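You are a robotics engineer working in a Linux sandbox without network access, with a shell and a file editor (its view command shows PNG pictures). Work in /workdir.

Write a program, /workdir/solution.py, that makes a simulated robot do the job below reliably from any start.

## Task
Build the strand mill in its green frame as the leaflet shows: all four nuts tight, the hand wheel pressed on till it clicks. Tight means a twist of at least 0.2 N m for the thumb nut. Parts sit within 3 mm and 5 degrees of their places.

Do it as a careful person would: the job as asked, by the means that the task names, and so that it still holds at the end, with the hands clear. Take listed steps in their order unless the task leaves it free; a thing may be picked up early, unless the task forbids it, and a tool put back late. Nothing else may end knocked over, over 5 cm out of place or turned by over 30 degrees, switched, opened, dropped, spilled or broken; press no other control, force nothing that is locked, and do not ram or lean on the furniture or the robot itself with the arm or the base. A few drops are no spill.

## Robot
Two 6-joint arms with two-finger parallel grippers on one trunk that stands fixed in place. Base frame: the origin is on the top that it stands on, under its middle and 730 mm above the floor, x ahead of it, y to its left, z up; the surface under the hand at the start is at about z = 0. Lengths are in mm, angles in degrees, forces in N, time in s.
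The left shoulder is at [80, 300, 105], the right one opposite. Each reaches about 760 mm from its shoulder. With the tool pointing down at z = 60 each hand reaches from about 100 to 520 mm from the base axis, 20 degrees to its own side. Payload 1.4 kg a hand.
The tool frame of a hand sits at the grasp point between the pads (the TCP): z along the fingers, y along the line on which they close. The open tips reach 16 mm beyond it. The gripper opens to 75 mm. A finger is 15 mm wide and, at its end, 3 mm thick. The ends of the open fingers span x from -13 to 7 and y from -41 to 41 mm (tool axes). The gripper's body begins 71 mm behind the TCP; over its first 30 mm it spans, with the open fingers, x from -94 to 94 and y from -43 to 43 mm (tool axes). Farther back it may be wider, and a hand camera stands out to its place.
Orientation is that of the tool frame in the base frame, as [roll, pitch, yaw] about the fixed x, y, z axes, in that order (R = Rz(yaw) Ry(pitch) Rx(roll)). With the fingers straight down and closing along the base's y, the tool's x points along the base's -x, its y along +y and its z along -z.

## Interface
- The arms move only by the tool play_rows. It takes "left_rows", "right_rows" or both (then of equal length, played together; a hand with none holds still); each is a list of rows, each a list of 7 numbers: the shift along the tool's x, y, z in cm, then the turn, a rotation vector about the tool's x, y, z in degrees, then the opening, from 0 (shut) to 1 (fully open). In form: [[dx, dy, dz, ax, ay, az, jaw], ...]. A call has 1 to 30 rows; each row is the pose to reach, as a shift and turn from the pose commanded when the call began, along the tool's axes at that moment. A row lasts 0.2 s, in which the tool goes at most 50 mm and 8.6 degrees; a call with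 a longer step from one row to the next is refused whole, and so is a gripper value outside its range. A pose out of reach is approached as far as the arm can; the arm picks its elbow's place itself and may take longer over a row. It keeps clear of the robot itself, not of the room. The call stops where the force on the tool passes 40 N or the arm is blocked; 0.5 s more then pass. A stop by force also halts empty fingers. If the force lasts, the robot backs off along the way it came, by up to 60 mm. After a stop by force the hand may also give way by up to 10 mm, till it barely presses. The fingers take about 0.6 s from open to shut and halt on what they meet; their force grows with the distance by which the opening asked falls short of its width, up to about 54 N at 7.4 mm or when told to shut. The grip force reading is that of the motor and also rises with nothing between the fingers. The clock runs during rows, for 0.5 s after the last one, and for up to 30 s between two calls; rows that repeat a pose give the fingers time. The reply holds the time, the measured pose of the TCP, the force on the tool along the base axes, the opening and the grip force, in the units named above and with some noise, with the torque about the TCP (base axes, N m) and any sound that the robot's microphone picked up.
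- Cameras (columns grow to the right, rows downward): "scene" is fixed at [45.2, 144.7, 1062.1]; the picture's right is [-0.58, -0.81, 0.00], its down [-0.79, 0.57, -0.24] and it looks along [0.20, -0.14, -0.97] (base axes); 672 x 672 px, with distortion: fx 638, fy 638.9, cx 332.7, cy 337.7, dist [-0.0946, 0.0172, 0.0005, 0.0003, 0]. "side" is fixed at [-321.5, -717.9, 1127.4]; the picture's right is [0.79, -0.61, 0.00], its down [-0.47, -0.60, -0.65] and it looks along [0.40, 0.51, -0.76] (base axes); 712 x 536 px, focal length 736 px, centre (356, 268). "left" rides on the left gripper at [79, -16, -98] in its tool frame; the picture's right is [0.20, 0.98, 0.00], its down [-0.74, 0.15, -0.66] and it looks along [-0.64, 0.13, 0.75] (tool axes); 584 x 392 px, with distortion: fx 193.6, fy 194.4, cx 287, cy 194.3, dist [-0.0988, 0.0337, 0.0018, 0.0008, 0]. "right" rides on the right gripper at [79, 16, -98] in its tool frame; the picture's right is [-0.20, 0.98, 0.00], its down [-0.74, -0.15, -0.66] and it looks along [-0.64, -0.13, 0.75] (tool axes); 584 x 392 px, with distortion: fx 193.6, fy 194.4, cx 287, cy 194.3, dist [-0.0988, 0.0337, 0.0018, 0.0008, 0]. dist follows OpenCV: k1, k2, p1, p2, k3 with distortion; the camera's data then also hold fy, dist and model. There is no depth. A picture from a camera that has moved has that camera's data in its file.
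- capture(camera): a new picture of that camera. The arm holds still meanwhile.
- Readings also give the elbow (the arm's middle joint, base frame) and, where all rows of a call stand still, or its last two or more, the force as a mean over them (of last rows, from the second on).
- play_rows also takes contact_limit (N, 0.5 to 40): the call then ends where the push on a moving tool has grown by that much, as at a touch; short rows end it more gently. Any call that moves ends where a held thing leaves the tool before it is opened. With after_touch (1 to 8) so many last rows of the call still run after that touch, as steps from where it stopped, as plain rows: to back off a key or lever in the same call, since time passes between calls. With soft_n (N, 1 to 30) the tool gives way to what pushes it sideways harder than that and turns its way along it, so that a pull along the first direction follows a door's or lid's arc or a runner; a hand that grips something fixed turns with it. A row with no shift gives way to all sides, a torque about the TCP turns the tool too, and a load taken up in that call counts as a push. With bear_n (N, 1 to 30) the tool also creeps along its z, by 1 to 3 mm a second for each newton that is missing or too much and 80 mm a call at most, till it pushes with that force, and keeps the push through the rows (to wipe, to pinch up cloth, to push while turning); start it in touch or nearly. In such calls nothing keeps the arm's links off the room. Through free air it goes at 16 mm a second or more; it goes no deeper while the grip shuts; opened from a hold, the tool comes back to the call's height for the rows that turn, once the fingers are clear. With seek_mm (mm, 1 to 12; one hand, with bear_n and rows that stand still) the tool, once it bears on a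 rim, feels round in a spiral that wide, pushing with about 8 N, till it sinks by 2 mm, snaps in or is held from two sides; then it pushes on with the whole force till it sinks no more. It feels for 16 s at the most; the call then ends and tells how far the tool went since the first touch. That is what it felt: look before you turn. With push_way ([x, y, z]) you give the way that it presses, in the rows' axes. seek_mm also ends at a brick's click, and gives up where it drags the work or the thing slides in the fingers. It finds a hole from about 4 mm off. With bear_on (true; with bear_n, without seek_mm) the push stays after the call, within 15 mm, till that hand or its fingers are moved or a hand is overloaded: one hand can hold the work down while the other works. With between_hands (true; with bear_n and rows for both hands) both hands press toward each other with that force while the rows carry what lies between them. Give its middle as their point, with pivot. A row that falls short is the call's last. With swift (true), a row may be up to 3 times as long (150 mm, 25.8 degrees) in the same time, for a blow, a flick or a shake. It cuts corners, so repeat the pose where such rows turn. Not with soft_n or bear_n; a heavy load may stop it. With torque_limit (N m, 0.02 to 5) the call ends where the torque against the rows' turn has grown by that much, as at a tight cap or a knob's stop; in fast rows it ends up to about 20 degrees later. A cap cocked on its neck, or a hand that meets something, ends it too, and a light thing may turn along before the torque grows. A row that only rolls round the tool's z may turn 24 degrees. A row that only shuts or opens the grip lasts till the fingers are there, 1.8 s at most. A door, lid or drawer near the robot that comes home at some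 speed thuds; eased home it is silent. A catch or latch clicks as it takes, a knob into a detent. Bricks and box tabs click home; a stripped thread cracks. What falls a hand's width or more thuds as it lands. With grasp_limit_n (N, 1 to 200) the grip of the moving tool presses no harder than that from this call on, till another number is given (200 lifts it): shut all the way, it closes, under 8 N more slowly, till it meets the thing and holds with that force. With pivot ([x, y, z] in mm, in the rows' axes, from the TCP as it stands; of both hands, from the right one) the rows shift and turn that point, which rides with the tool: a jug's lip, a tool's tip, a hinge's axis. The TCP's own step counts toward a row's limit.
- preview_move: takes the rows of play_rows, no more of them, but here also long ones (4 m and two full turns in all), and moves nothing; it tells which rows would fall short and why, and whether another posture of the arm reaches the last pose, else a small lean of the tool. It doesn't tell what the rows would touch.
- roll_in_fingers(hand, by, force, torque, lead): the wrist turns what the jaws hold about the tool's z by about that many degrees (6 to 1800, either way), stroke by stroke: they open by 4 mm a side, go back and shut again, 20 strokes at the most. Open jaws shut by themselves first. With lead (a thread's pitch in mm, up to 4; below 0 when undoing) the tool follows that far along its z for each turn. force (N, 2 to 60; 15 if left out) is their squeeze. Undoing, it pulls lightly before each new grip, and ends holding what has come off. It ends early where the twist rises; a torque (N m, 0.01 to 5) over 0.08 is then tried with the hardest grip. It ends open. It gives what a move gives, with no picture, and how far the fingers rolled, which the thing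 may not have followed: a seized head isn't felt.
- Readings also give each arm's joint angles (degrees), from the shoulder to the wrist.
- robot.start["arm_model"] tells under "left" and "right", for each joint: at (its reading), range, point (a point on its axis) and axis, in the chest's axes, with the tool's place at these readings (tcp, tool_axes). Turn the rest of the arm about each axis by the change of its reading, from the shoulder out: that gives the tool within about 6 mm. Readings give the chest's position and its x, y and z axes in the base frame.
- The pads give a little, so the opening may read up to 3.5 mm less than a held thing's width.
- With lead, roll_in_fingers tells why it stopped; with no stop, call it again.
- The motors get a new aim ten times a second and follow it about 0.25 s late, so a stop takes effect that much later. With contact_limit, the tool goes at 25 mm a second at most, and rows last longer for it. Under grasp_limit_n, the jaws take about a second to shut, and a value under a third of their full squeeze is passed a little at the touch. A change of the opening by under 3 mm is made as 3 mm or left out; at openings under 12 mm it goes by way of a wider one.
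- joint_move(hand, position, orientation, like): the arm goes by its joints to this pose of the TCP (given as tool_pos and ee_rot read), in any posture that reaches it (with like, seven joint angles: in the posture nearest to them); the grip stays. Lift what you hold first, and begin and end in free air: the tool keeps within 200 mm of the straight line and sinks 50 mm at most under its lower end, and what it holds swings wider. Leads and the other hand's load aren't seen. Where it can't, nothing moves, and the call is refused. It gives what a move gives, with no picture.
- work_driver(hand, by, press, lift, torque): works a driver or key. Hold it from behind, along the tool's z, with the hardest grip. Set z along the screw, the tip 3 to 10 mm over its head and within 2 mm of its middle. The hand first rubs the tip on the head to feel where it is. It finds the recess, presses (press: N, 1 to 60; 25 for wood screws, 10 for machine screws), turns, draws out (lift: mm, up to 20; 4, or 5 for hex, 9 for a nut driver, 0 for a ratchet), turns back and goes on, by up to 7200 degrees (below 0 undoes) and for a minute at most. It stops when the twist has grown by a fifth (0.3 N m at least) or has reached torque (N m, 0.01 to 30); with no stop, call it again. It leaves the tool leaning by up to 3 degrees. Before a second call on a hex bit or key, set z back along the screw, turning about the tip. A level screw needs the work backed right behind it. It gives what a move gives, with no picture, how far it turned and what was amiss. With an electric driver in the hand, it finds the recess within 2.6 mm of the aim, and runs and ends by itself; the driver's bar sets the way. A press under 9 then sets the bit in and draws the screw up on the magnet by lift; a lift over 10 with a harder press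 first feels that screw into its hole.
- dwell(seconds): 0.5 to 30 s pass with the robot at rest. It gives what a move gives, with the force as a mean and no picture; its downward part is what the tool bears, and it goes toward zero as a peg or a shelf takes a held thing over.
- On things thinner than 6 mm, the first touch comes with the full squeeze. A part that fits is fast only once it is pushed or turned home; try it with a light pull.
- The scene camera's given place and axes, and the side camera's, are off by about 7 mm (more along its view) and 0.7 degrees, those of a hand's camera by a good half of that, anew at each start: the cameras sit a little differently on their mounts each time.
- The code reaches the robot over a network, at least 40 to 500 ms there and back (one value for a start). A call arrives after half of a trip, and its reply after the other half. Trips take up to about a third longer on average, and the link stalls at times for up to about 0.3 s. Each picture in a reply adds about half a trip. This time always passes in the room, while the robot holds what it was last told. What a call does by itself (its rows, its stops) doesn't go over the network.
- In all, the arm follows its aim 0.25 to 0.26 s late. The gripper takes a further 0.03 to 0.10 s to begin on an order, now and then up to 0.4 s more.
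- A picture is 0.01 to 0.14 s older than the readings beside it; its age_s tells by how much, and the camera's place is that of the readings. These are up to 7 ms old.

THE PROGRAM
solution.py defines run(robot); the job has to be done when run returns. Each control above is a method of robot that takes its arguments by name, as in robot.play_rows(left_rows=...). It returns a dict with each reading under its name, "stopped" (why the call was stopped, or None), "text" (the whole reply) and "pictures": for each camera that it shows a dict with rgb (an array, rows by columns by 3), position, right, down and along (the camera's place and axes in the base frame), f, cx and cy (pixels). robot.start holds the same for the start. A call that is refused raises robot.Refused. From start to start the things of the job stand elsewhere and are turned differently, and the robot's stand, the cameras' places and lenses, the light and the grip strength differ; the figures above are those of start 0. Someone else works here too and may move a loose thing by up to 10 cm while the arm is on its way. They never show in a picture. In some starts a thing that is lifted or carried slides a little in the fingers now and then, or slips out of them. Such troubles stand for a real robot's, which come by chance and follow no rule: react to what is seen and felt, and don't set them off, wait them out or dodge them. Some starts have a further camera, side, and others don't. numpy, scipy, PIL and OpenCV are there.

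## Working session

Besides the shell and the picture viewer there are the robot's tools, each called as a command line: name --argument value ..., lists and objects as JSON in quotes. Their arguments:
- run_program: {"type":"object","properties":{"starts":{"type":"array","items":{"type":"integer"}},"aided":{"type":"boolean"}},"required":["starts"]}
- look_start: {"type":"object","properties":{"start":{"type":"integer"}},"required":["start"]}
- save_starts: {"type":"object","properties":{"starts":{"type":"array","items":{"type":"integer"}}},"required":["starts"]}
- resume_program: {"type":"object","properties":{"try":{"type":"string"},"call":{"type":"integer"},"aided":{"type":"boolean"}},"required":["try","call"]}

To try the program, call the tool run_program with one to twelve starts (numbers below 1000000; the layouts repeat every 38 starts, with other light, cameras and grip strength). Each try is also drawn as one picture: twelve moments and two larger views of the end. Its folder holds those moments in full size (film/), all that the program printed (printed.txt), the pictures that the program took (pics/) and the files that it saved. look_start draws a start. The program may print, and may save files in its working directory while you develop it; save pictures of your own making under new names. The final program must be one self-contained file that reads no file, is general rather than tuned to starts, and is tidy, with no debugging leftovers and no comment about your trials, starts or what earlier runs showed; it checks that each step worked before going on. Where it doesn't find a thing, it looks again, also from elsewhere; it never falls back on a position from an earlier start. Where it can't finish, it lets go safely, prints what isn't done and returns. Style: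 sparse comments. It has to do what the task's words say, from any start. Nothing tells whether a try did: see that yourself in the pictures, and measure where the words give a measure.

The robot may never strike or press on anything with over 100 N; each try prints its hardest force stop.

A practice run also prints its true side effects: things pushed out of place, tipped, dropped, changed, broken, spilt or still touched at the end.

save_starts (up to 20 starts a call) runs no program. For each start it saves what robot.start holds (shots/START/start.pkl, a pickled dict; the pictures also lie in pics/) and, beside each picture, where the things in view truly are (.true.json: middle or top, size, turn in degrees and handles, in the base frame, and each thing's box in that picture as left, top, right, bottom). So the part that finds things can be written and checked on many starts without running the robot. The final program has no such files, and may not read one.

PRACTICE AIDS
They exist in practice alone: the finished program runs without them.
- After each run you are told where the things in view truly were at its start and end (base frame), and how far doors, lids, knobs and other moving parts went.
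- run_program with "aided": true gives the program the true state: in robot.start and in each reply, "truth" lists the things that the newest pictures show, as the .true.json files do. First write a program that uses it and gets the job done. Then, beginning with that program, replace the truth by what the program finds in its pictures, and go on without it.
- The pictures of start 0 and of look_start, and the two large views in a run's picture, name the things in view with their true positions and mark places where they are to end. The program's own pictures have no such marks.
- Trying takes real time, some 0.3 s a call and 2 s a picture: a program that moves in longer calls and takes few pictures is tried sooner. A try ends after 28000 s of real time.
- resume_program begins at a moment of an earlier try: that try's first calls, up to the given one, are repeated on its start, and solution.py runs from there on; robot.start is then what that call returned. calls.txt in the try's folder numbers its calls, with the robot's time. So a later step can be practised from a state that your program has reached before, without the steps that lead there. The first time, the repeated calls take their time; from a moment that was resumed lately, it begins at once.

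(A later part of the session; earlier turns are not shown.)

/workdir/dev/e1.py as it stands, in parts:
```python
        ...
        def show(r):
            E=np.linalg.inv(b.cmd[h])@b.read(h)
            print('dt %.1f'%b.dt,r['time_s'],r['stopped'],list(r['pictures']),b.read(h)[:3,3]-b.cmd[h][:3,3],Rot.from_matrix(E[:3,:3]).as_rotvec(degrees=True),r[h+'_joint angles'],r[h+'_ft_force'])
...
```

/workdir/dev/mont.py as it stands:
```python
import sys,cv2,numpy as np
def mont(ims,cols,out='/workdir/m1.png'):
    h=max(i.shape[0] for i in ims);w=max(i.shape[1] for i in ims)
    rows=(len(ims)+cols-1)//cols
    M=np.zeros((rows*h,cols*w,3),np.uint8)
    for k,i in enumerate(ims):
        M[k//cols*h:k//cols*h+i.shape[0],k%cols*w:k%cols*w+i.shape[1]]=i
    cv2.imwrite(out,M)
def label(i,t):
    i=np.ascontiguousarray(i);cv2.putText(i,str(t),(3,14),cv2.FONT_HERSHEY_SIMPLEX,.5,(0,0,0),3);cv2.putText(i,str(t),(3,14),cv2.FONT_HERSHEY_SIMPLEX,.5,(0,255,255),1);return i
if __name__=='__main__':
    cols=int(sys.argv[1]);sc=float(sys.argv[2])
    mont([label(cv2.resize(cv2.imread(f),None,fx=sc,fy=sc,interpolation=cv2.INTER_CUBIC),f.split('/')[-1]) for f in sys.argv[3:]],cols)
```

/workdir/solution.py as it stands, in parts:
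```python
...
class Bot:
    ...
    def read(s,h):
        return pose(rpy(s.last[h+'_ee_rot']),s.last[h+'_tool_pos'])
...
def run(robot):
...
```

View /workdir/m1.png

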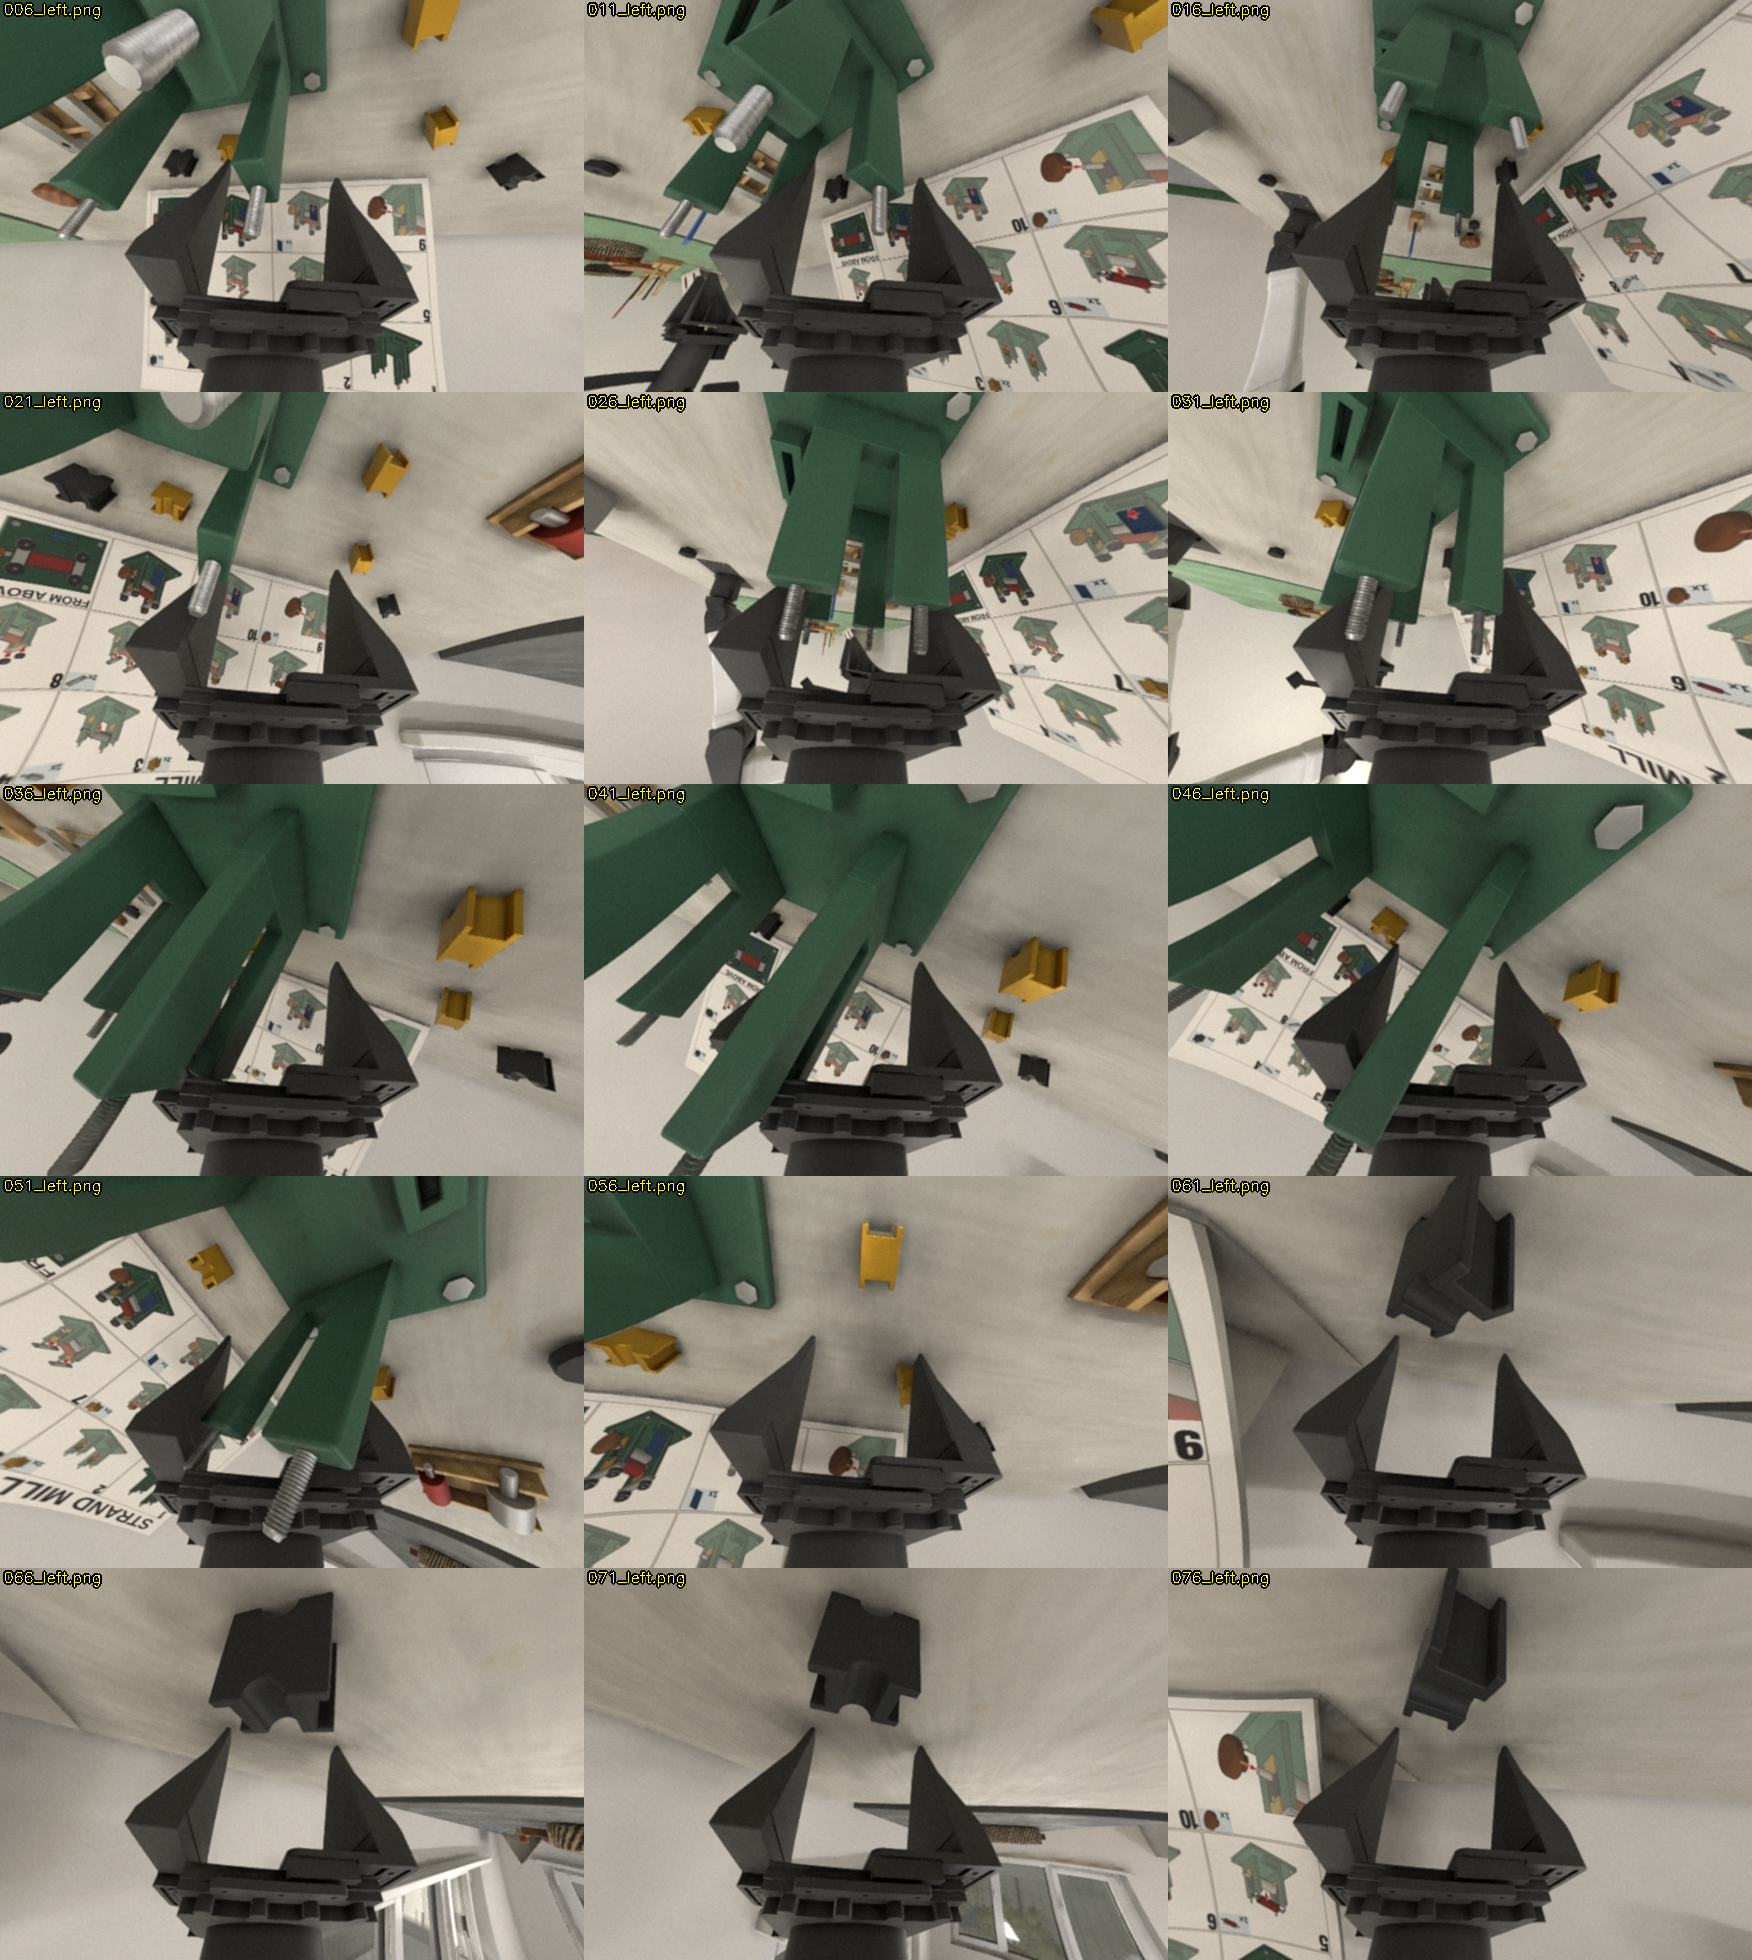

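```bash
cd /workdir; python3 dev/mont.py 3 1 runs/005_start4/pics/0{81,86,96}_left.png runs/005_start4/pics/{103,113,122,127,131,136,141,146,150,155,159}_right.png
```

```text
(no output)
```

View /workdir/m1.png

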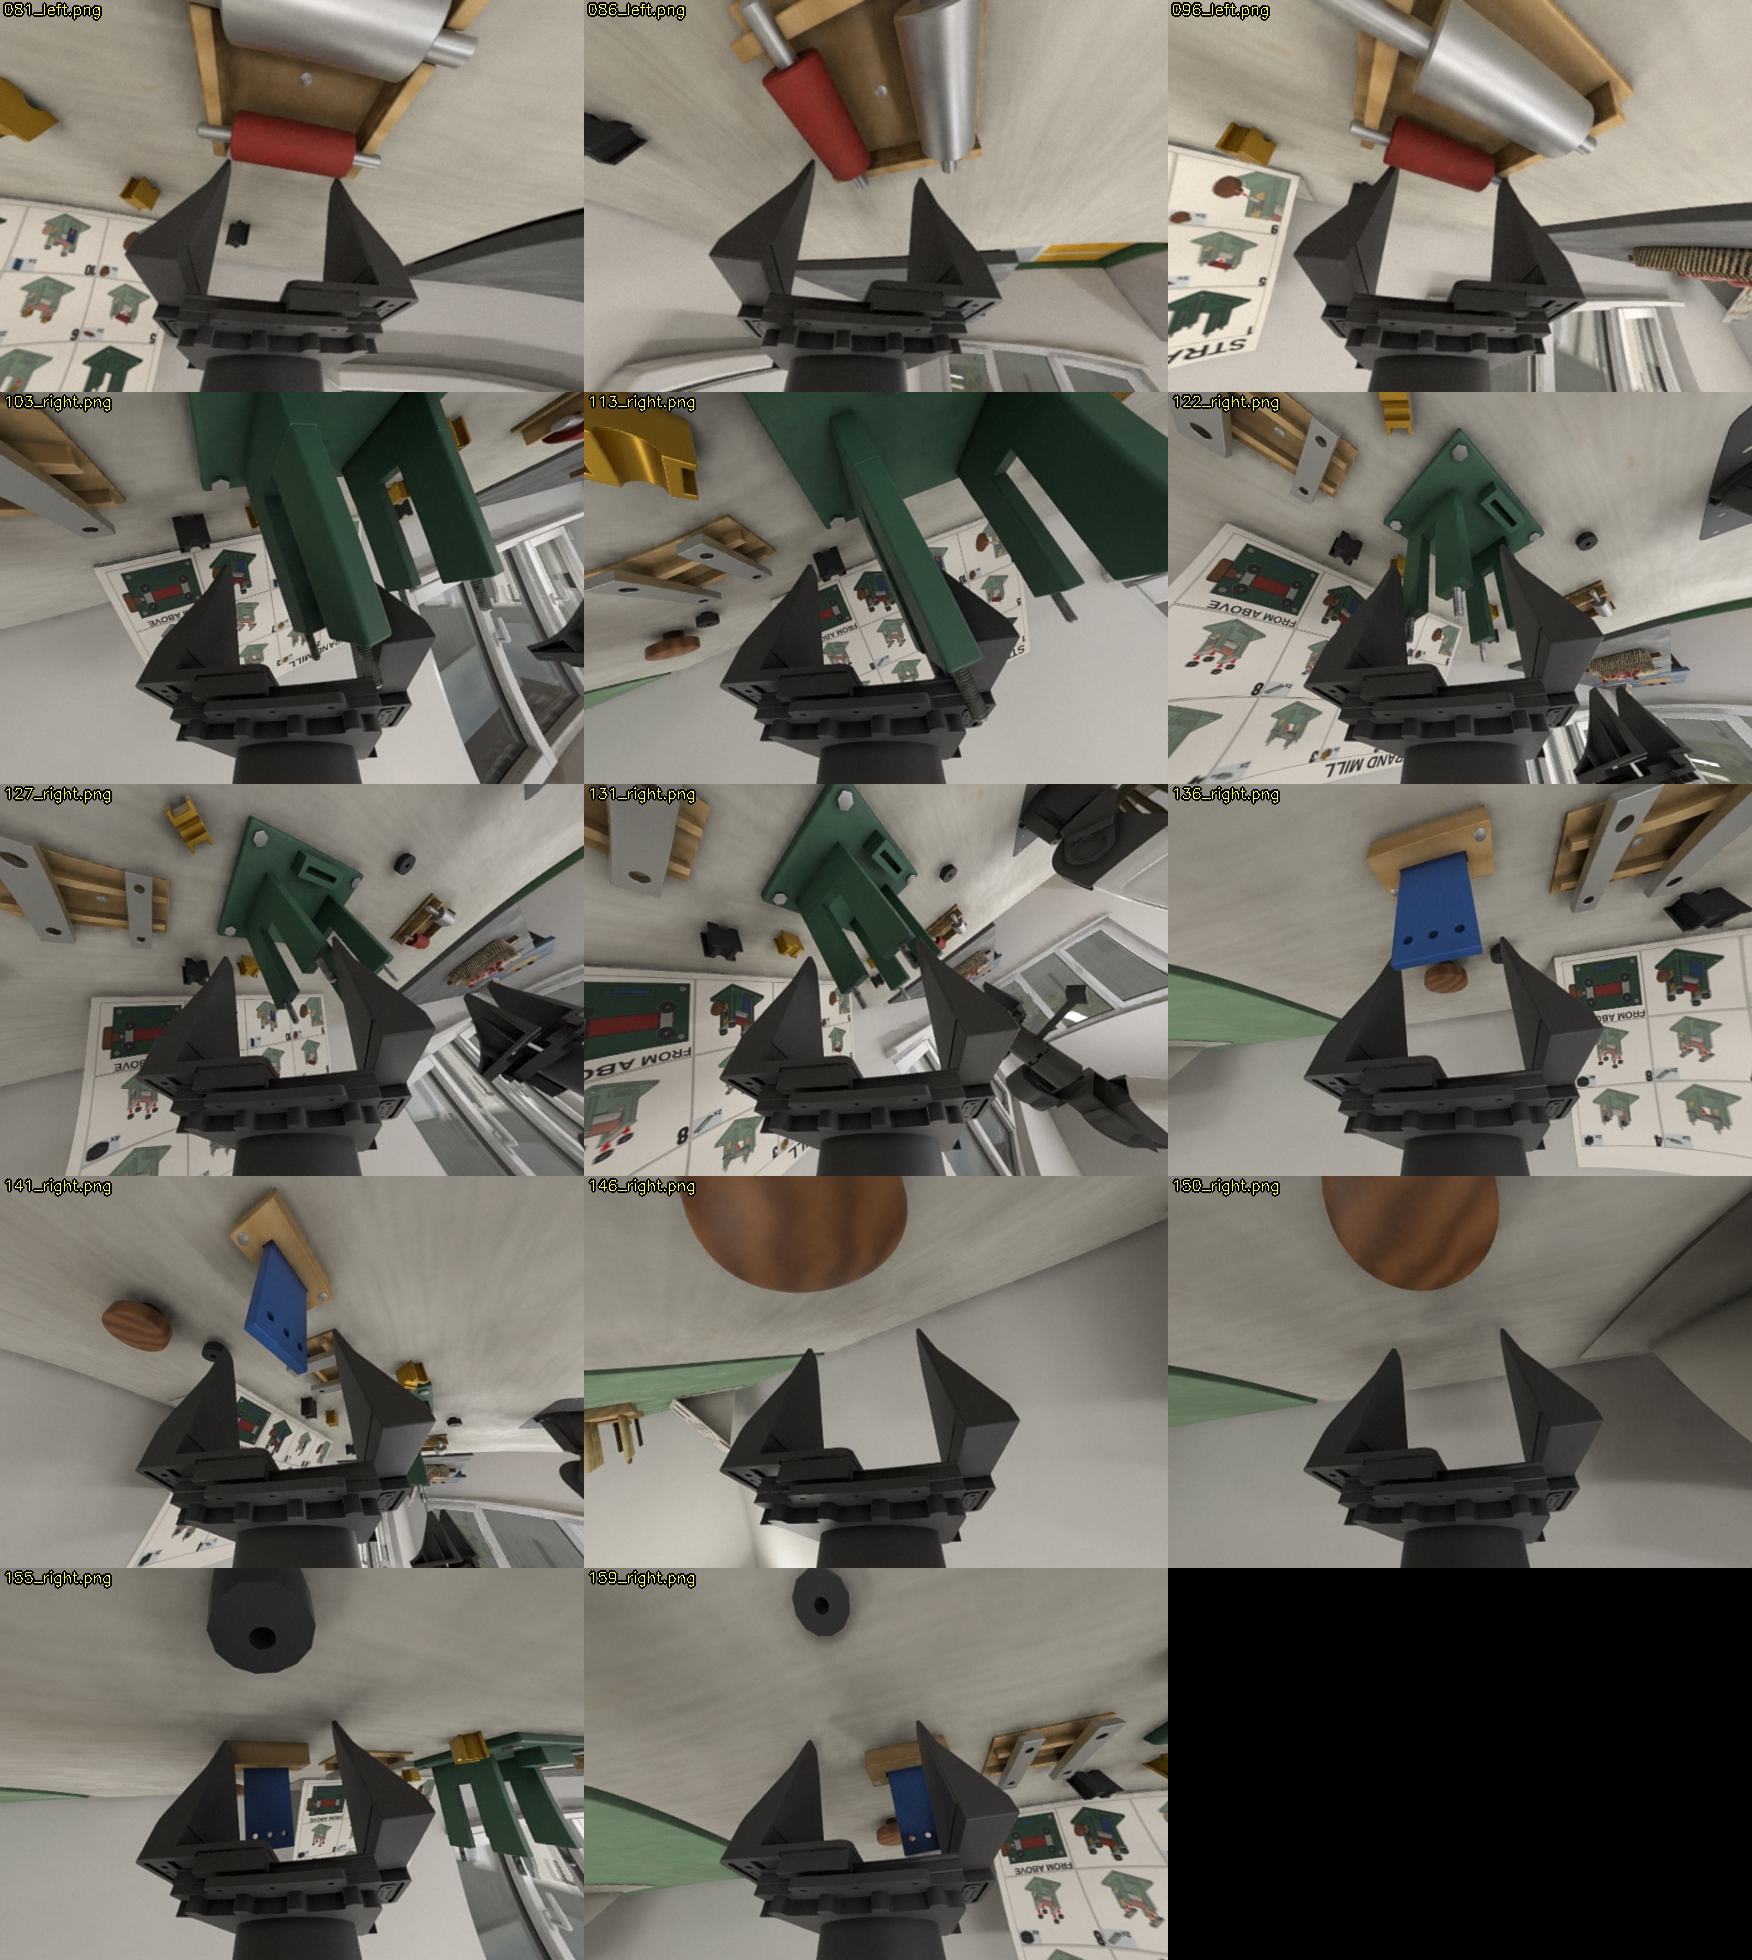

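```bash
cd /workdir
cd dev && cat > geo.py <<'EOF'
import cv2
import numpy as np
from scipy.spatial import ConvexHull
from scipy.spatial.transform import Rotation

# ---------------------------------------------------------------- poses (mm, degrees)

EX, EY, EZ = np.eye(3)
DOWN = np.diag([-1.0, 1.0, -1.0])
inv = np.linalg.inv
norm = np.linalg.norm


def rot(v):
    return Rotation.from_rotvec(v, degrees=True).as_matrix()


def rotvec(R):
    return Rotation.from_matrix(R[:3, :3]).as_rotvec(degrees=True)


def pose(p=(0, 0, 0), R=None):
    T = np.eye(4)
    T[:3, 3] = p
    if R is not None:
        T[:3, :3] = R
    return T


def flat(x, y, z=0.0, yaw=0.0):
    return pose((x, y, z), rot(EZ * yaw))


def twist(x):
    return pose(x[:3], rot(x[3:]))


def untwist(T):
    return np.r_[T[:3, 3], rotvec(T)]


def carry(T, p):
    return np.asarray(p) @ T[:3, :3].T + T[:3, 3]


def shifted(T, d):
    return pose(T[:3, 3] + d, T[:3, :3])


def heading(T):
    return np.degrees(np.arctan2(T[1, 0], T[0, 0]))


def unit(v):
    return v / np.maximum(norm(v, axis=-1, keepdims=True), 1e-9)


def ramp(x, a, b):
    return np.clip((x - a) / (b - a), 0, 1)


# ---------------------------------------------------------------- shapes

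class Solid:
    """A convex solid, less any convex cuts."""

    def __init__(self, points, paint, bevel=0.0, cuts=()):
        self.points = np.asarray(points, float)
        self.paint, self.bevel, self.cuts = paint, bevel, cuts
        hull = ConvexHull(self.points)
        planes = np.unique(hull.equations.round(6), axis=0)
        self.normals, self.offsets = planes[:, :3], -planes[:, 3]
        self.middle = (self.points.min(0) + self.points.max(0)) / 2
        self.radius = norm(self.points - self.middle, axis=1).max()
        edges = []
        for i, around in enumerate(hull.neighbors):
            for k, j in enumerate(around):
                n, m = hull.equations[i, :3], hull.equations[j, :3]
                if j > i and n @ m < 0.99999:
                    edges.append([*self.points[np.delete(hull.simplices[i], k)], n, m])
        self.edges = np.array(edges)

    def span(self, eye, rays):
        slope = rays @ self.normals.T
        slope[np.abs(slope) < 1e-9] = 1e-9
        t = (self.offsets - self.normals @ eye) / slope
        near, far = np.where(slope < 0, t, -1e9), np.where(slope > 0, t, 1e9)
        return near.max(1), far.min(1), self.normals[near.argmax(1)], self.normals[far.argmin(1)]

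    def hit(self, eye, rays):
        near, far, normal, _ = self.span(eye, rays)
        spans = [cut.span(eye, rays) for cut in self.cuts]
        for enter, leave, _, wall in spans * min(2, len(spans)):
            inside = (enter <= near + 1e-4) & (leave > near)
            near, normal = np.where(inside, leave, near), np.where(inside[:, None], -wall, normal)
        return np.where((near < far - 1e-3) & (near > 0), near, np.inf), normal


def prism(outline, lo, hi, paint=None, axis=2, **more):
    points = np.array([[a, b, c] for a, b in outline for c in (lo, hi)])
    return Solid(points[:, ([2, 0, 1], [0, 2, 1], [0, 1, 2])[axis]], paint, **more)


def box(xs, ys, zs, paint=None, **more):
    return prism([(x, y) for x in xs for y in ys], *zs, paint, **more)


def ring(a, b, r, sides=24, phase=0.0):
    angles = np.radians(phase + np.arange(sides) * 360 / sides)
    return np.c_[a + r * np.cos(angles), b + r * np.sin(angles)]


def pm(x):
    return -x, x
EOF
cat > see.py <<'EOF'

# ---------------------------------------------------------------- pictures

PAINTS = ("green", "brass", "black", "steel", "red", "blue", "brown", "wood", "finger")


def likeness(rgb):
    """How much each colour (scaled so that the table is 1) looks like each paint."""
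    logs = np.log(rgb + 0.04)
    u, v = logs[..., 0] - logs[..., 1], logs[..., 2] - logs[..., 1]
    light = rgb.mean(-1)
    grey = ramp(np.abs(u), 0.3, 0.16) * ramp(np.abs(v - 0.04), 0.36, 0.2)
    dark = grey * ramp(light, 0.62, 0.42)
    return np.stack([
        ramp(u, -0.12, -0.28) * ramp(v, 0.2, 0.05),
        ramp(v, -0.5, -0.8) * ramp(u, 0.65, 0.5) * ramp(u, -0.1, 0.0),
        dark,
        grey * ramp(light, 0.15, 0.3),
        ramp(u, 0.55, 0.8) * ramp(v, -0.45, -0.3),
        ramp(v, 0.25, 0.45) * ramp(u, -0.1, -0.3),
        ramp(u, 0.2, 0.35) * ramp(u, 0.95, 0.8) * ramp(v, -0.08, -0.2) * ramp(v, -0.95, -0.75),
        ramp(u, 0.08, 0.18) * ramp(u, 0.65, 0.5) * ramp(v, -0.15, -0.28) * ramp(v, -1.0, -0.8),
        dark], -1)


class Shot:
    """A picture with its lens; self.T is the camera's pose as far as it is known."""

    def __init__(self, picture):
        axes = np.column_stack([picture[k] for k in ("right", "down", "along")])
        u, _, vt = np.linalg.svd(axes)
        self.T = pose(picture["position"], u @ vt)
        self.focal = np.array([picture["f"], picture.get("fy", picture["f"])])
        self.centre = np.array([picture["cx"], picture["cy"]]) - 0.5
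        self.dist = np.array(picture.get("dist", np.zeros(5)), float)
        rgb = np.asarray(picture["rgb"], np.float32)
        self.size = np.array(rgb.shape[1::-1])
        some = rgb[::4, ::4].reshape(-1, 3) + 1
        pale = some[some.min(1) > 0.7 * some.max(1)]
        pale = pale[pale[:, 1] >= 0.55 * np.percentile(pale[:, 1], 90)]
        self.rgb = rgb / np.median(pale, axis=0)

    def mask(self, paint):
        return likeness(cv2.GaussianBlur(self.rgb, (0, 0), 0.6))[..., PAINTS.index(paint)]

    def pixels(self, p):
        """Pixels of points given in the camera's axes."""
        xy = p[..., :2] / np.maximum(p[..., 2:], 1e-3)
        xy = xy * np.minimum(1, 2.2 / np.maximum(norm(xy, axis=-1, keepdims=True), 1e-9))
        x, y = xy[..., 0], xy[..., 1]
        k1, k2, p1, p2, k3 = self.dist
        r = x * x + y * y
        k = 1 + r * (k1 + r * (k2 + r * k3))
        bent = np.stack([x * k + 2 * p1 * x * y + p2 * (r + 2 * x * x),
                         y * k + p1 * (r + 2 * y * y) + 2 * p2 * x * y], -1)
        return bent * self.focal + self.centre

    def project(self, p):
        return self.pixels(carry(inv(self.T), p))

    def rays(self, uv):
        """Unit rays, in the camera's axes, through pixels."""
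        uv = np.asarray(uv, float)
        ray = np.concatenate([(uv - self.centre) / self.focal, np.ones_like(uv[..., :1])], -1)
        for _ in range(12):
            ray[..., :2] += 0.8 * (uv - self.pixels(ray)) / self.focal
        return unit(ray)

    def on_plane(self, uv, z):
        ray = self.rays(uv) @ self.T[:3, :3].T
        return self.T[:3, 3] + ray * (z - self.T[2, 3]) / np.minimum(ray[..., 2:], -1e-3)

    def shows(self, uv, margin=3):
        return ((uv >= margin) & (uv <= self.size - 1 - margin)).all(-1)

    def colours(self, uv, image=None):
        uv = np.asarray(uv, np.float32)
        image = self.rgb if image is None else image
        if not uv.size:
            return np.zeros(uv.shape[:-1] + image.shape[2:])
        grid = uv.reshape(len(uv), -1, 2)
        out = cv2.remap(image, grid[..., 0], grid[..., 1], cv2.INTER_CUBIC, borderMode=cv2.BORDER_REPLICATE)
        return np.maximum(out, 0).reshape(uv.shape[:-1] + image.shape[2:])


def cast(scene, rays):
    """Depth, normal, paint and item that unit rays meet in a scene of (solids, pose in the camera)."""
    depth, normal = np.full(len(rays), np.inf), np.zeros((len(rays), 3))
    paint, item = np.full(len(rays), -1), np.full(len(rays), -1)
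    for i, (solids, T) in enumerate(scene):
        eye, local = inv(T)[:3, 3], rays @ T[:3, :3]
        for solid in solids:
            to = solid.middle - eye
            near = np.flatnonzero(to @ to - (local @ to) ** 2 < solid.radius ** 2)
            if len(near):
                t, n = solid.hit(eye, local[near])
                closer = t < depth[near]
                k = near[closer]
                depth[k], normal[k] = t[closer], n[closer] @ T[:3, :3].T
                paint[k], item[k] = PAINTS.index(solid.paint), i
    return depth, normal, paint, item


class Outline:
    """Points along the edges of one item of a scene that a shot should show."""

    def __init__(self, shot, scene, index, spacing=2.5):
        solids, T = scene[index]
        eye = inv(T)[:3, 3]
        parts = [(s, s.bevel, 1) for s in solids] + [(c, 0.0, -1) for s in solids for c in s.cuts]
        a, b, n, m = np.concatenate([s.edges for s, _, _ in parts]).transpose(1, 0, 2)
        bevel, sign, source = np.concatenate([[(r, g, i)] * len(s.edges) for i, (s, r, g) in enumerate(parts)]).T
        facing_n, facing_m = ((eye - a) * n).sum(1) > 0, ((eye - a) * m).sum(1) > 0
        rim, sharp = facing_n != facing_m, (n * m).sum(1) < 0.8
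        wanted = np.where(sign > 0, rim | sharp & facing_n, sharp)
        length = norm(b - a, axis=1) * shot.focal[0] / np.maximum(norm((a + b) / 2 - eye, axis=1), 30)
        count = np.ceil(length / spacing).astype(int) * wanted
        e = np.repeat(np.arange(len(a)), count)
        share = (np.arange(len(e)) - (np.cumsum(count) - count)[e] + 0.5) / count[e]
        p, along = a[e] + (b - a)[e] * share[:, None], unit(b - a)[e]
        seen = shot.shows(shot.pixels(carry(T, p))) & (carry(T, p)[:, 2] > 12)
        e, p, along = e[seen], p[seen], along[seen]
        across = unit(np.cross(along, p - eye))
        across *= np.where((across * (n + m)[e]).sum(1) < 0, -1, 1)[:, None]
        far = norm(p - eye, axis=1)
        pixel = (far / shot.focal[0])[:, None]
        rays = np.concatenate([unit(carry(T, p + across * d)) for d in (-0.01, 0.01, -2 * pixel, 2 * pixel)])
        depth, normal, paint, item = (x.reshape(4, len(p), *x.shape[1:]) for x in cast(scene, rays))
        depth = np.minimum(depth, 1e4)
        real = (np.abs(depth[:2].min(0) - far) < 0.3) & (
            (np.abs(depth[0] - depth[1]) > 1) | ((normal[0] * normal[1]).sum(1) < 0.8) | (paint[0] != paint[1]))
        real &= (paint[0] == paint[2]) & (paint[1] == paint[3])
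        inset = bevel[e] * rim[e] * sharp[e] * (np.abs((across * n[e]).sum(1)) + np.abs((across * m[e]).sum(1)) - 1)
        self.points = (p - across * np.maximum(inset, 0)[:, None])[real]
        self.along, self.across, self.paints = along[real], across[real], paint[:2, real].T
        self.weight = np.minimum(1, length[e] / count[e] / spacing * 1.3)[real]
        self.edge, self.share, self.source = e[real], share[seen][real], source[e][real].astype(int)
        self.rim = (np.abs(depth[0] - depth[1]) > 1)[real]

    def match(self, shot, T, reach):
        """Looks across each point, so many pixels either way, for the edge in the picture."""
        uv = shot.pixels(carry(T, self.points))
        tangent = unit(shot.pixels(carry(T, self.points + 0.05 * self.along)) - uv)
        normal = tangent[:, ::-1] * (1, -1)
        normal *= np.sign(((shot.pixels(carry(T, self.points + 0.05 * self.across)) - uv) * normal).sum(1))[:, None]
        steps = np.arange(-2 * reach - 4, 2 * reach + 5) / 2
        line = uv[:, None] + steps[:, None] * normal[:, None]
        strip = sum(shot.colours(line + k * tangent[:, None]) for k in (-0.8, 0, 0.8)) / 3
        slope = norm(strip[:, 4:-2] - strip[:, 2:-4], axis=2) + norm(strip[:, 5:-1] - strip[:, 1:-5], axis=2) * 0
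        slope = norm(strip[:, 4:-2] - strip[:, 2:-4], axis=2)
        like = likeness(strip)
        rows = np.arange(len(uv))
        sides = []
        for side, part in enumerate((np.s_[:-8], np.s_[8:])):
            own, other = self.paints[:, side], self.paints[:, 1 - side]
            sides.append(np.where((own >= 0)[:, None], like[rows, part, own], 1 - 0.7 * like[rows, part, other]))
        left, mid, right = slope[:, :-2], slope[:, 1:-1], slope[:, 2:]
        contrast = mid / (0.25 + strip[:, 4:-4].mean(2))
        score = ((mid >= left) & (mid > right)) * np.sqrt(contrast) * sides[0] * sides[1]
        score *= np.exp(-(steps[4:-4] / reach) ** 2) * shot.shows(line[:, 4:-4])
        k = score.argmax(1)
        left, mid, right = left[rows, k], mid[rows, k], right[rows, k]
        offset = steps[4:-4][k] + np.clip(0.25 * (left - right) / np.minimum(left - 2 * mid + right, -1e-6), -0.25, 0.25)
        self.found, self.normal = uv + offset[:, None] * normal, normal
        self.trust = ramp(contrast[rows, k], 0.04, 0.25) * (sides[0] * sides[1])[rows, k] * (score[rows, k] > 0)
        self.trust *= self.weight * np.where(self.paints[:, 0] == self.paints[:, 1], 0.3, 1)

    def miss(self, shot, T):
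        return ((shot.pixels(carry(T, self.points)) - self.found) * self.normal).sum(1)
EOF
python3 - <<'EOF'
import re
s=open('/workdir/dev/see.py').read()
s=s.replace("        slope = norm(strip[:, 4:-2] - strip[:, 2:-4], axis=2) + norm(strip[:, 5:-1] - strip[:, 1:-5], axis=2) * 0\n","")
open('/workdir/dev/see.py','w').write(s)
EOF
cat > dbg.py <<'EOF'
import pickle,glob,json,sys,time
from mont import mont,label
np.set_printoptions(precision=2,suppress=True,linewidth=200)
def load(run):
    f=glob.glob(f'/workdir/runs/{int(run):03d}_*/log.pkl')
    return pickle.load(open(f[0],'rb'))
def readT(r,h):
    return pose(r[h+'_tool_pos'],Rotation.from_euler('xyz',r[h+'_ee_rot'],degrees=True).as_matrix())
def shots_of(log):
    out=[];last=None
    for i,(n,k,r) in enumerate(log):
        if 'left_tool_pos' in r:last=r
        for c,p in r['pictures'].items():
            s=Shot(p);s.cam=c;s.i=i;s.raw=p['rgb'];s.last=last;s.T0=s.T.copy();s.tag=n;out.append(s)
    return out
def draw(shot,items,sc=2,crop=None,tag=''):
    im=cv2.resize(shot.raw[...,::-1],None,fx=sc,fy=sc,interpolation=cv2.INTER_CUBIC)
    allp=[]
    for o,T in items:
        uv=shot.pixels(carry(T,o.points));allp.append(uv)
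        tr=getattr(o,'trust',np.ones(len(uv)));ms=o.miss(shot,T) if hasattr(o,'found') else 0*tr
        for p,t,m in zip((uv+.5)*sc-.5,tr,ms):
            col=(255,0,0) if t<.03 else (0,0,255) if abs(m)>1 else (0,255,255)
            cv2.circle(im,tuple(int(x) for x in p*16),10,col,-1,cv2.LINE_AA,4)
    if crop:
        p=np.vstack(allp);c=((p.min(0)+p.max(0))/2*sc).astype(int) if len(p) else shot.size*sc//2
        x=int(np.clip(c[0]-crop//2,0,max(0,im.shape[1]-crop)));y=int(np.clip(c[1]-crop//2,0,max(0,im.shape[0]-crop)))
        im=im[y:y+crop,x:x+crop]
    return label(im,tag or getattr(shot,'i',''))
EOF
cat > lib.py <<'EOF'
for _f in ['geo','see','dbg']:
    exec(compile(open(f'/workdir/dev/{_f}.py').read(),_f,'exec'))
EOF
cat > t1.py <<'EOF'
from lib import *
def frame(P):
    S=[box((P['bx0'],P['bx1']),pm(P['by']),(0,P['bz']),'green',bevel=P['bev'])]
    for s in (-1,1):
        ys=sorted((s*P['y0'],s*P['y1']))
        S.append(box(pm(P['x1']),ys,(P['bz'],P['z0']),'green',bevel=P['bev']))
        for t in (-1,1):
            S.append(box(sorted((t*P['x0'],t*P['x1'])),ys,(P['z0'],P['z1']),'green',bevel=P['bev']))
            S.append(prism(ring(t*P['sx'],s*(P['y0']+P['y1'])/2,P['sr']),P['z1'],P['sz'],'steel'))
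            S.append(prism(ring((P['bx0']+P['bx1'])/2+t*P['hx'],s*P['hy'],P['hr'],6,P['hp']),P['bz'],P['hz'],'steel'))
    S.append(box((P['px']-P['pw'],P['px']+P['pw']),pm(P['py']),(P['bz'],P['pz']),'green',bevel=P['bev'],cuts=[box((P['px']-P['qw'],P['px']+P['qw']),pm(P['qy']),(P['bz'],P['pz']))]))
    return S
P=dict(bx0=-76,bx1=50,by=80,bz=10,bev=1,y0=38,y1=50,x1=37,x0=10,z0=36,z1=122,sx=27,sr=3,sz=143,hx=51,hy=68,hr=6,hp=0,hz=14,px=-57,pw=8,py=26,pz=25,qw=3.5,qy=21)
if __name__=='__main__':
    F=frame(P);M=flat(330,125)
    S=[s for s in shots_of(load(4)) if s.cam=='left'][2:8]
    ims=[]
    for s in S:
        T=inv(s.T)@M
        o=Outline(s,[(F,T)],0);ims.append(draw(s,[(o,T)],2,crop=600))
    mont(ims,3)
EOF
python3 t1.py
```

```text
(no output)
```

View /workdir/m1.png

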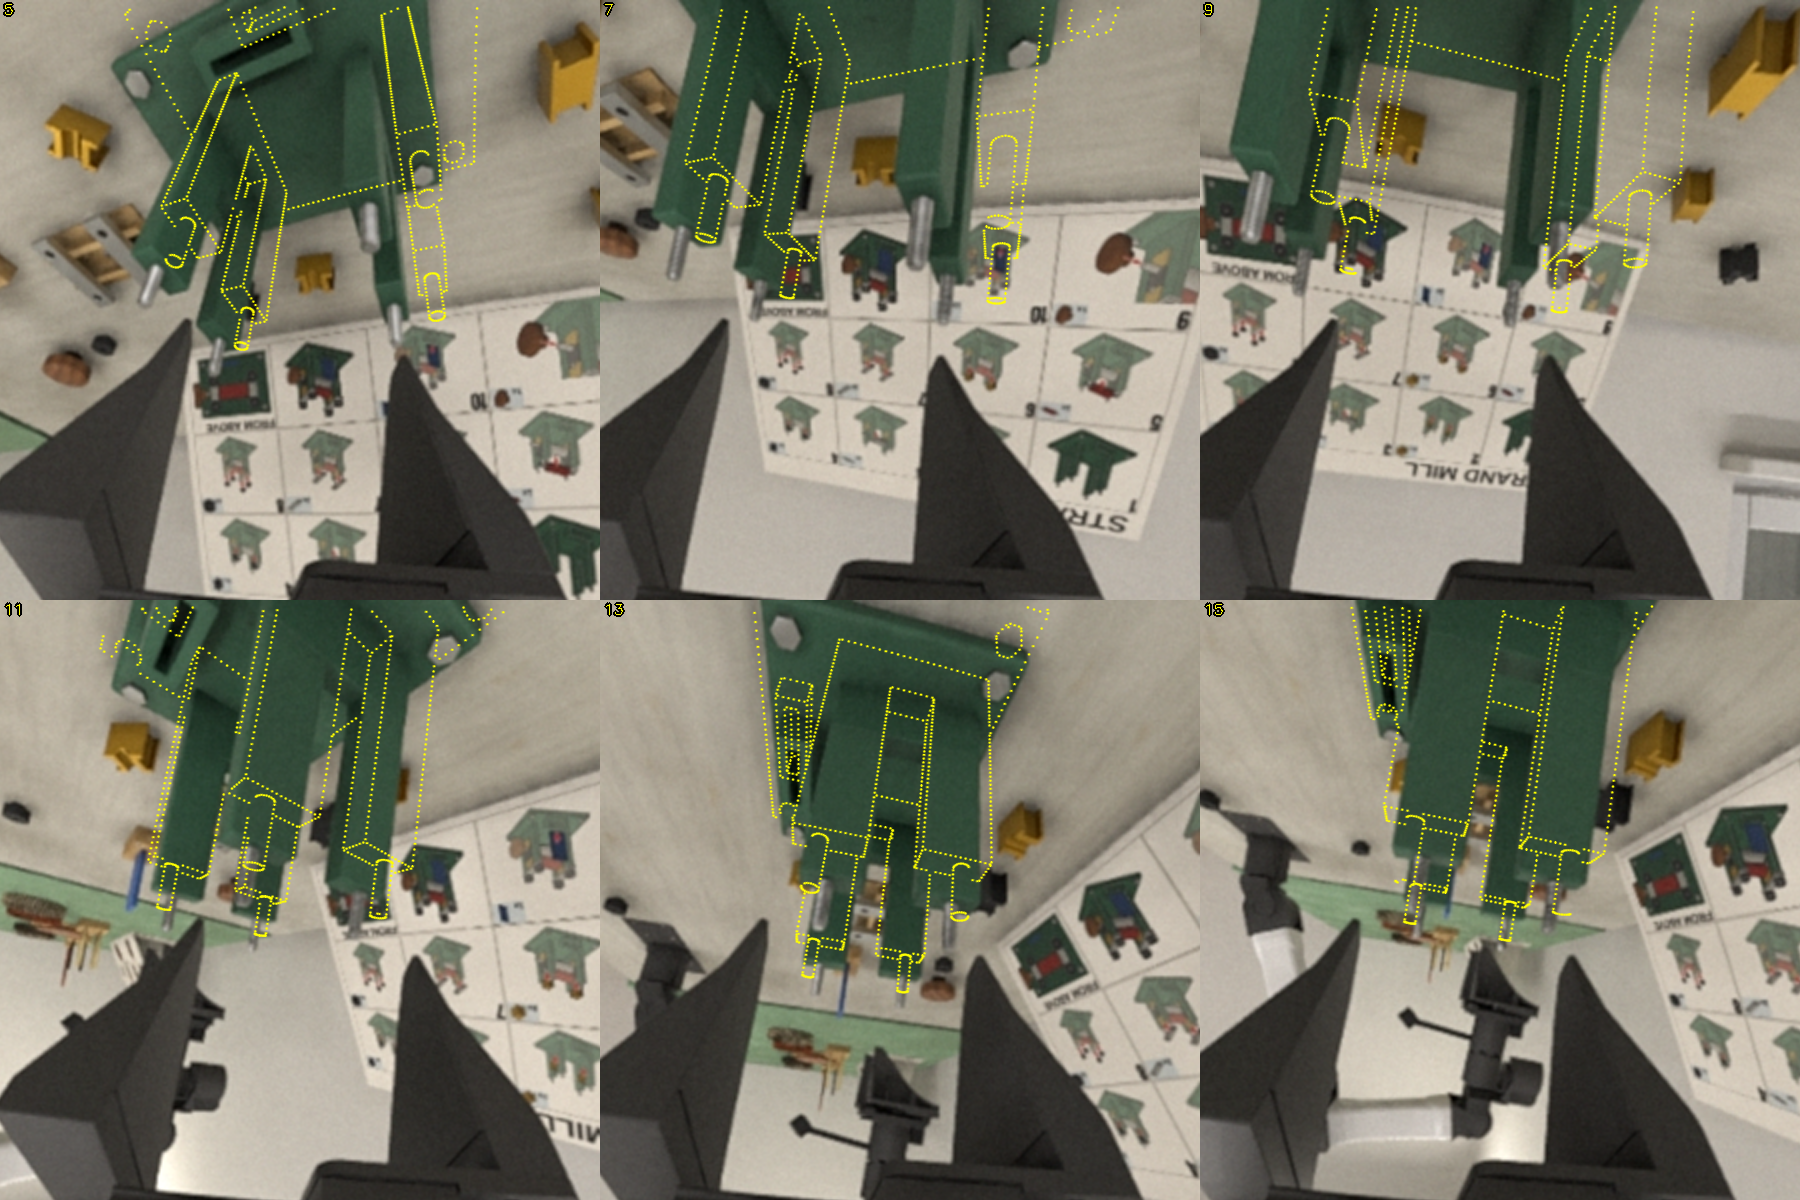

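```bash
cd /workdir/dev && cat >> see.py <<'EOF'

    def slopes(self, shot, T):
        """How the misses change with a twist of the item."""
        p = carry(T, self.points)
        uv = shot.pixels(p)
        grad = np.stack([((shot.pixels(p + 0.01 * d) - uv) * self.normal).sum(1) / 0.01 for d in T[:3, :3].T], 1)
        return np.c_[grad, np.radians(np.cross(self.points, grad))]


def adjoint(T):
    """Maps a twist in T's axes to the axes that T is given in."""
    R = T[:3, :3]
    return np.block([[R, np.radians(np.cross(T[:3, 3], R.T).T)], [np.zeros((3, 3)), R]])


def spread(mm, degrees):
    return np.diag(np.r_[np.ones(3) * mm, np.ones(3) * degrees])


class Fit:
    """Lays one item of a scene onto the edges of a shot; doubt's columns are the twists that it may take."""

    def __init__(self, shot, scene, index, doubt, reaches=(4, 2, 2), mean=None):
        scene = list(scene)
        solids, T = scene[index]
        mean = T if mean is None else mean
        z = np.linalg.lstsq(doubt, untwist(inv(mean) @ T), rcond=None)[0]
        self.info, self.score, self.count = np.zeros((6, 6)), 0.0, 0.0
        for reach in reaches:
            scene[index] = solids, T
            self.outline = edge = Outline(shot, scene, index, max(2.5, reach / 2) if len(solids) > 8 else 1.5)
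            if len(edge.points) < 8:
                break
            edge.match(shot, T, reach)
            for scale in np.array([1, 0.6, 0.35, 0.25]) * reach:
                miss, J = edge.miss(shot, T), edge.slopes(shot, T)
                weight = edge.trust / (1 + (miss / scale) ** 2) ** 2 / (0.3 * reach) ** 2
                self.info = J.T @ (J * weight[:, None])
                z -= np.linalg.solve(doubt.T @ self.info @ doubt + np.eye(len(z)), doubt.T @ J.T @ (weight * miss) + z)
                T = mean @ twist(doubt @ z)
            self.count = (edge.trust * np.exp(-(edge.miss(shot, T) / 0.7) ** 2)).sum()
            self.score = self.count / (edge.weight * np.where(edge.paints[:, 0] == edge.paints[:, 1], 0.1, 1)).sum()
        self.T, self.surprise = T, norm(z)


def silhouette(shot, solids, T, scale=1):
    mask = np.zeros(tuple(shot.size[::-1] // scale), np.uint8)
    for solid in solids:
        p = carry(T, solid.points)
        if p[:, 2].min() > 5:
            cv2.fillConvexPoly(mask, cv2.convexHull((shot.pixels(p) / scale * 8).astype(np.int32)), 1, shift=3)
    return mask


def slide_onto(shot, solids, T, paint, reach):
    """Turns the pose about the lens so that the silhouette covers its paint best."""
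    inside = silhouette(shot, [s for s in solids if s.paint == paint], T).astype(np.float32)
    if inside.sum() < 10:
        return T
    stencil = 1.7 * inside - 0.7 * cv2.dilate(inside, np.ones((11, 11)))
    stencil -= (stencil < 0) * 0.5
    x, y, w, h = cv2.boundingRect((stencil != 0).astype(np.uint8))
    mask = np.pad(shot.mask(paint).astype(np.float32) - 0.4, reach)
    gain = cv2.matchTemplate(mask[y:y + h + 2 * reach, x:x + w + 2 * reach], stencil[y:y + h, x:x + w], cv2.TM_CCORR)
    middle = np.array([x + w / 2, y + h / 2])
    old, new = shot.rays([middle, middle + cv2.minMaxLoc(gain)[3] - reach])
    return pose(R=rot(np.degrees(np.cross(old, new)))) @ T
EOF
cat > t2.py <<'EOF'
from t1 import *
F=frame(P);M=flat(330,125)
S=[s for s in shots_of(load(4))[4:] if s.cam=='left'][1:8]+[s for k,s in enumerate(shots_of(load(5))[4:]) if k in (0,1,2,3,4,5,6,7,8,9,10,19,20,21,22,23,24,25)]
ims=[];out=[]
for s in S:
    t=time.time()
    T=inv(s.T)@M
    tool=readT(s.last,s.cam)
    D=adjoint(inv(M)@tool)@spread(10,4)
    best=None
    for T1 in (T,slide_onto(s,F,T,'green',40)):
        f=Fit(s,[(F,T1)],0,D,(24,16,10,6,4,3),mean=T)
        if best is None or f.count>best.count:best=f
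    f=best
    print(s.i,s.cam,'%.2f %.2f %.0f'%(time.time()-t,f.score,f.count),untwist(inv(tool)@M@inv(f.T)@inv(s.T)@tool))
    ims.append(draw(s,[(f.outline,f.T)],.66));out.append((s,f.T))
mont(ims,5)
pickle.dump(out,open('fr.pkl','wb'))
EOF
python3 t2.py
```

```text
5 left 0.15 0.41 178 [16.38 11.58  1.63 -0.01  1.72  0.76]
7 left 0.13 0.36 153 [19.29 12.25 -5.28 -0.73 -0.86  1.57]
9 left 0.13 0.35 125 [14.56 19.04  0.07 -0.34 -1.21  1.73]
11 left 0.14 0.36 139 [ 20.6    3.65 -10.85   0.12  -1.59   0.83]
13 left 0.15 0.38 166 [20.43 -2.13 -5.94  0.89 -1.55  0.63]
15 left 0.13 0.42 150 [ 17.81  -1.71 -11.16   0.9   -1.26   0.98]
17 left 0.07 0.26 71 [13.19 20.23  1.55  1.46  0.11  1.52]
5 left 0.14 0.15 80 [12.63  9.7  -2.02 -4.04  1.67  0.02]
9 left 0.18 0.27 171 [17.92  9.8  -5.58  0.5   0.67  0.95]
13 left 0.17 0.32 183 [20.07 -1.73 -0.76  0.36 -0.39  0.6 ]
17 left 0.10 0.34 106 [ 3.51 11.71 -6.17 -4.8   3.52  0.57]
21 left 0.17 0.39 210 [20.48 -1.15 -4.55  0.67 -0.46  1.1 ]
25 left 0.18 0.32 175 [19.79  4.95 -3.98 -0.43 -0.51  0.85]
29 left 0.17 0.32 167 [12.21 18.11 -6.11 -0.17  0.26  0.8 ]
33 left 0.15 0.22 137 [ 1.54 14.8  -8.8  -3.94  3.07  1.81]
37 left 0.16 0.37 202 [ 2.42 19.81 -8.66 -0.79  1.47  0.02]
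41 left 0.17 0.30 190 [-5.02 19.11 -5.89 -1.2  -0.62  0.05]
45 left 0.06 0.59 80 [ 7.98 18.84 -5.43  0.73  0.25  1.26]
83 right 0.15 0.15 95 [-1.19 25.64  4.55 -8.21 -6.79 -1.29]
87 right 0.15 0.16 104 [-0.51 25.69  3.71 -6.68 -6.21 -0.9 ]
91 right 0.12 0.12 52 [-8.11 -9.21 -0.52 -0.82  0.13  1.38]
95 right 0.15 0.36 185 [-25.08  23.77  16.15   3.26  -2.29   0.78]
99 right 0.16 0.44 251 [-19.51  33.64  11.18   1.29  -2.66   2.46]
103 right 0.16 0.43 243 [-7.99 29.04 14.84  0.43 -3.23  1.61]
107 right 0.15 0.40 203 [-9.78 27.64 16.11  1.06 -3.11  0.15]
```

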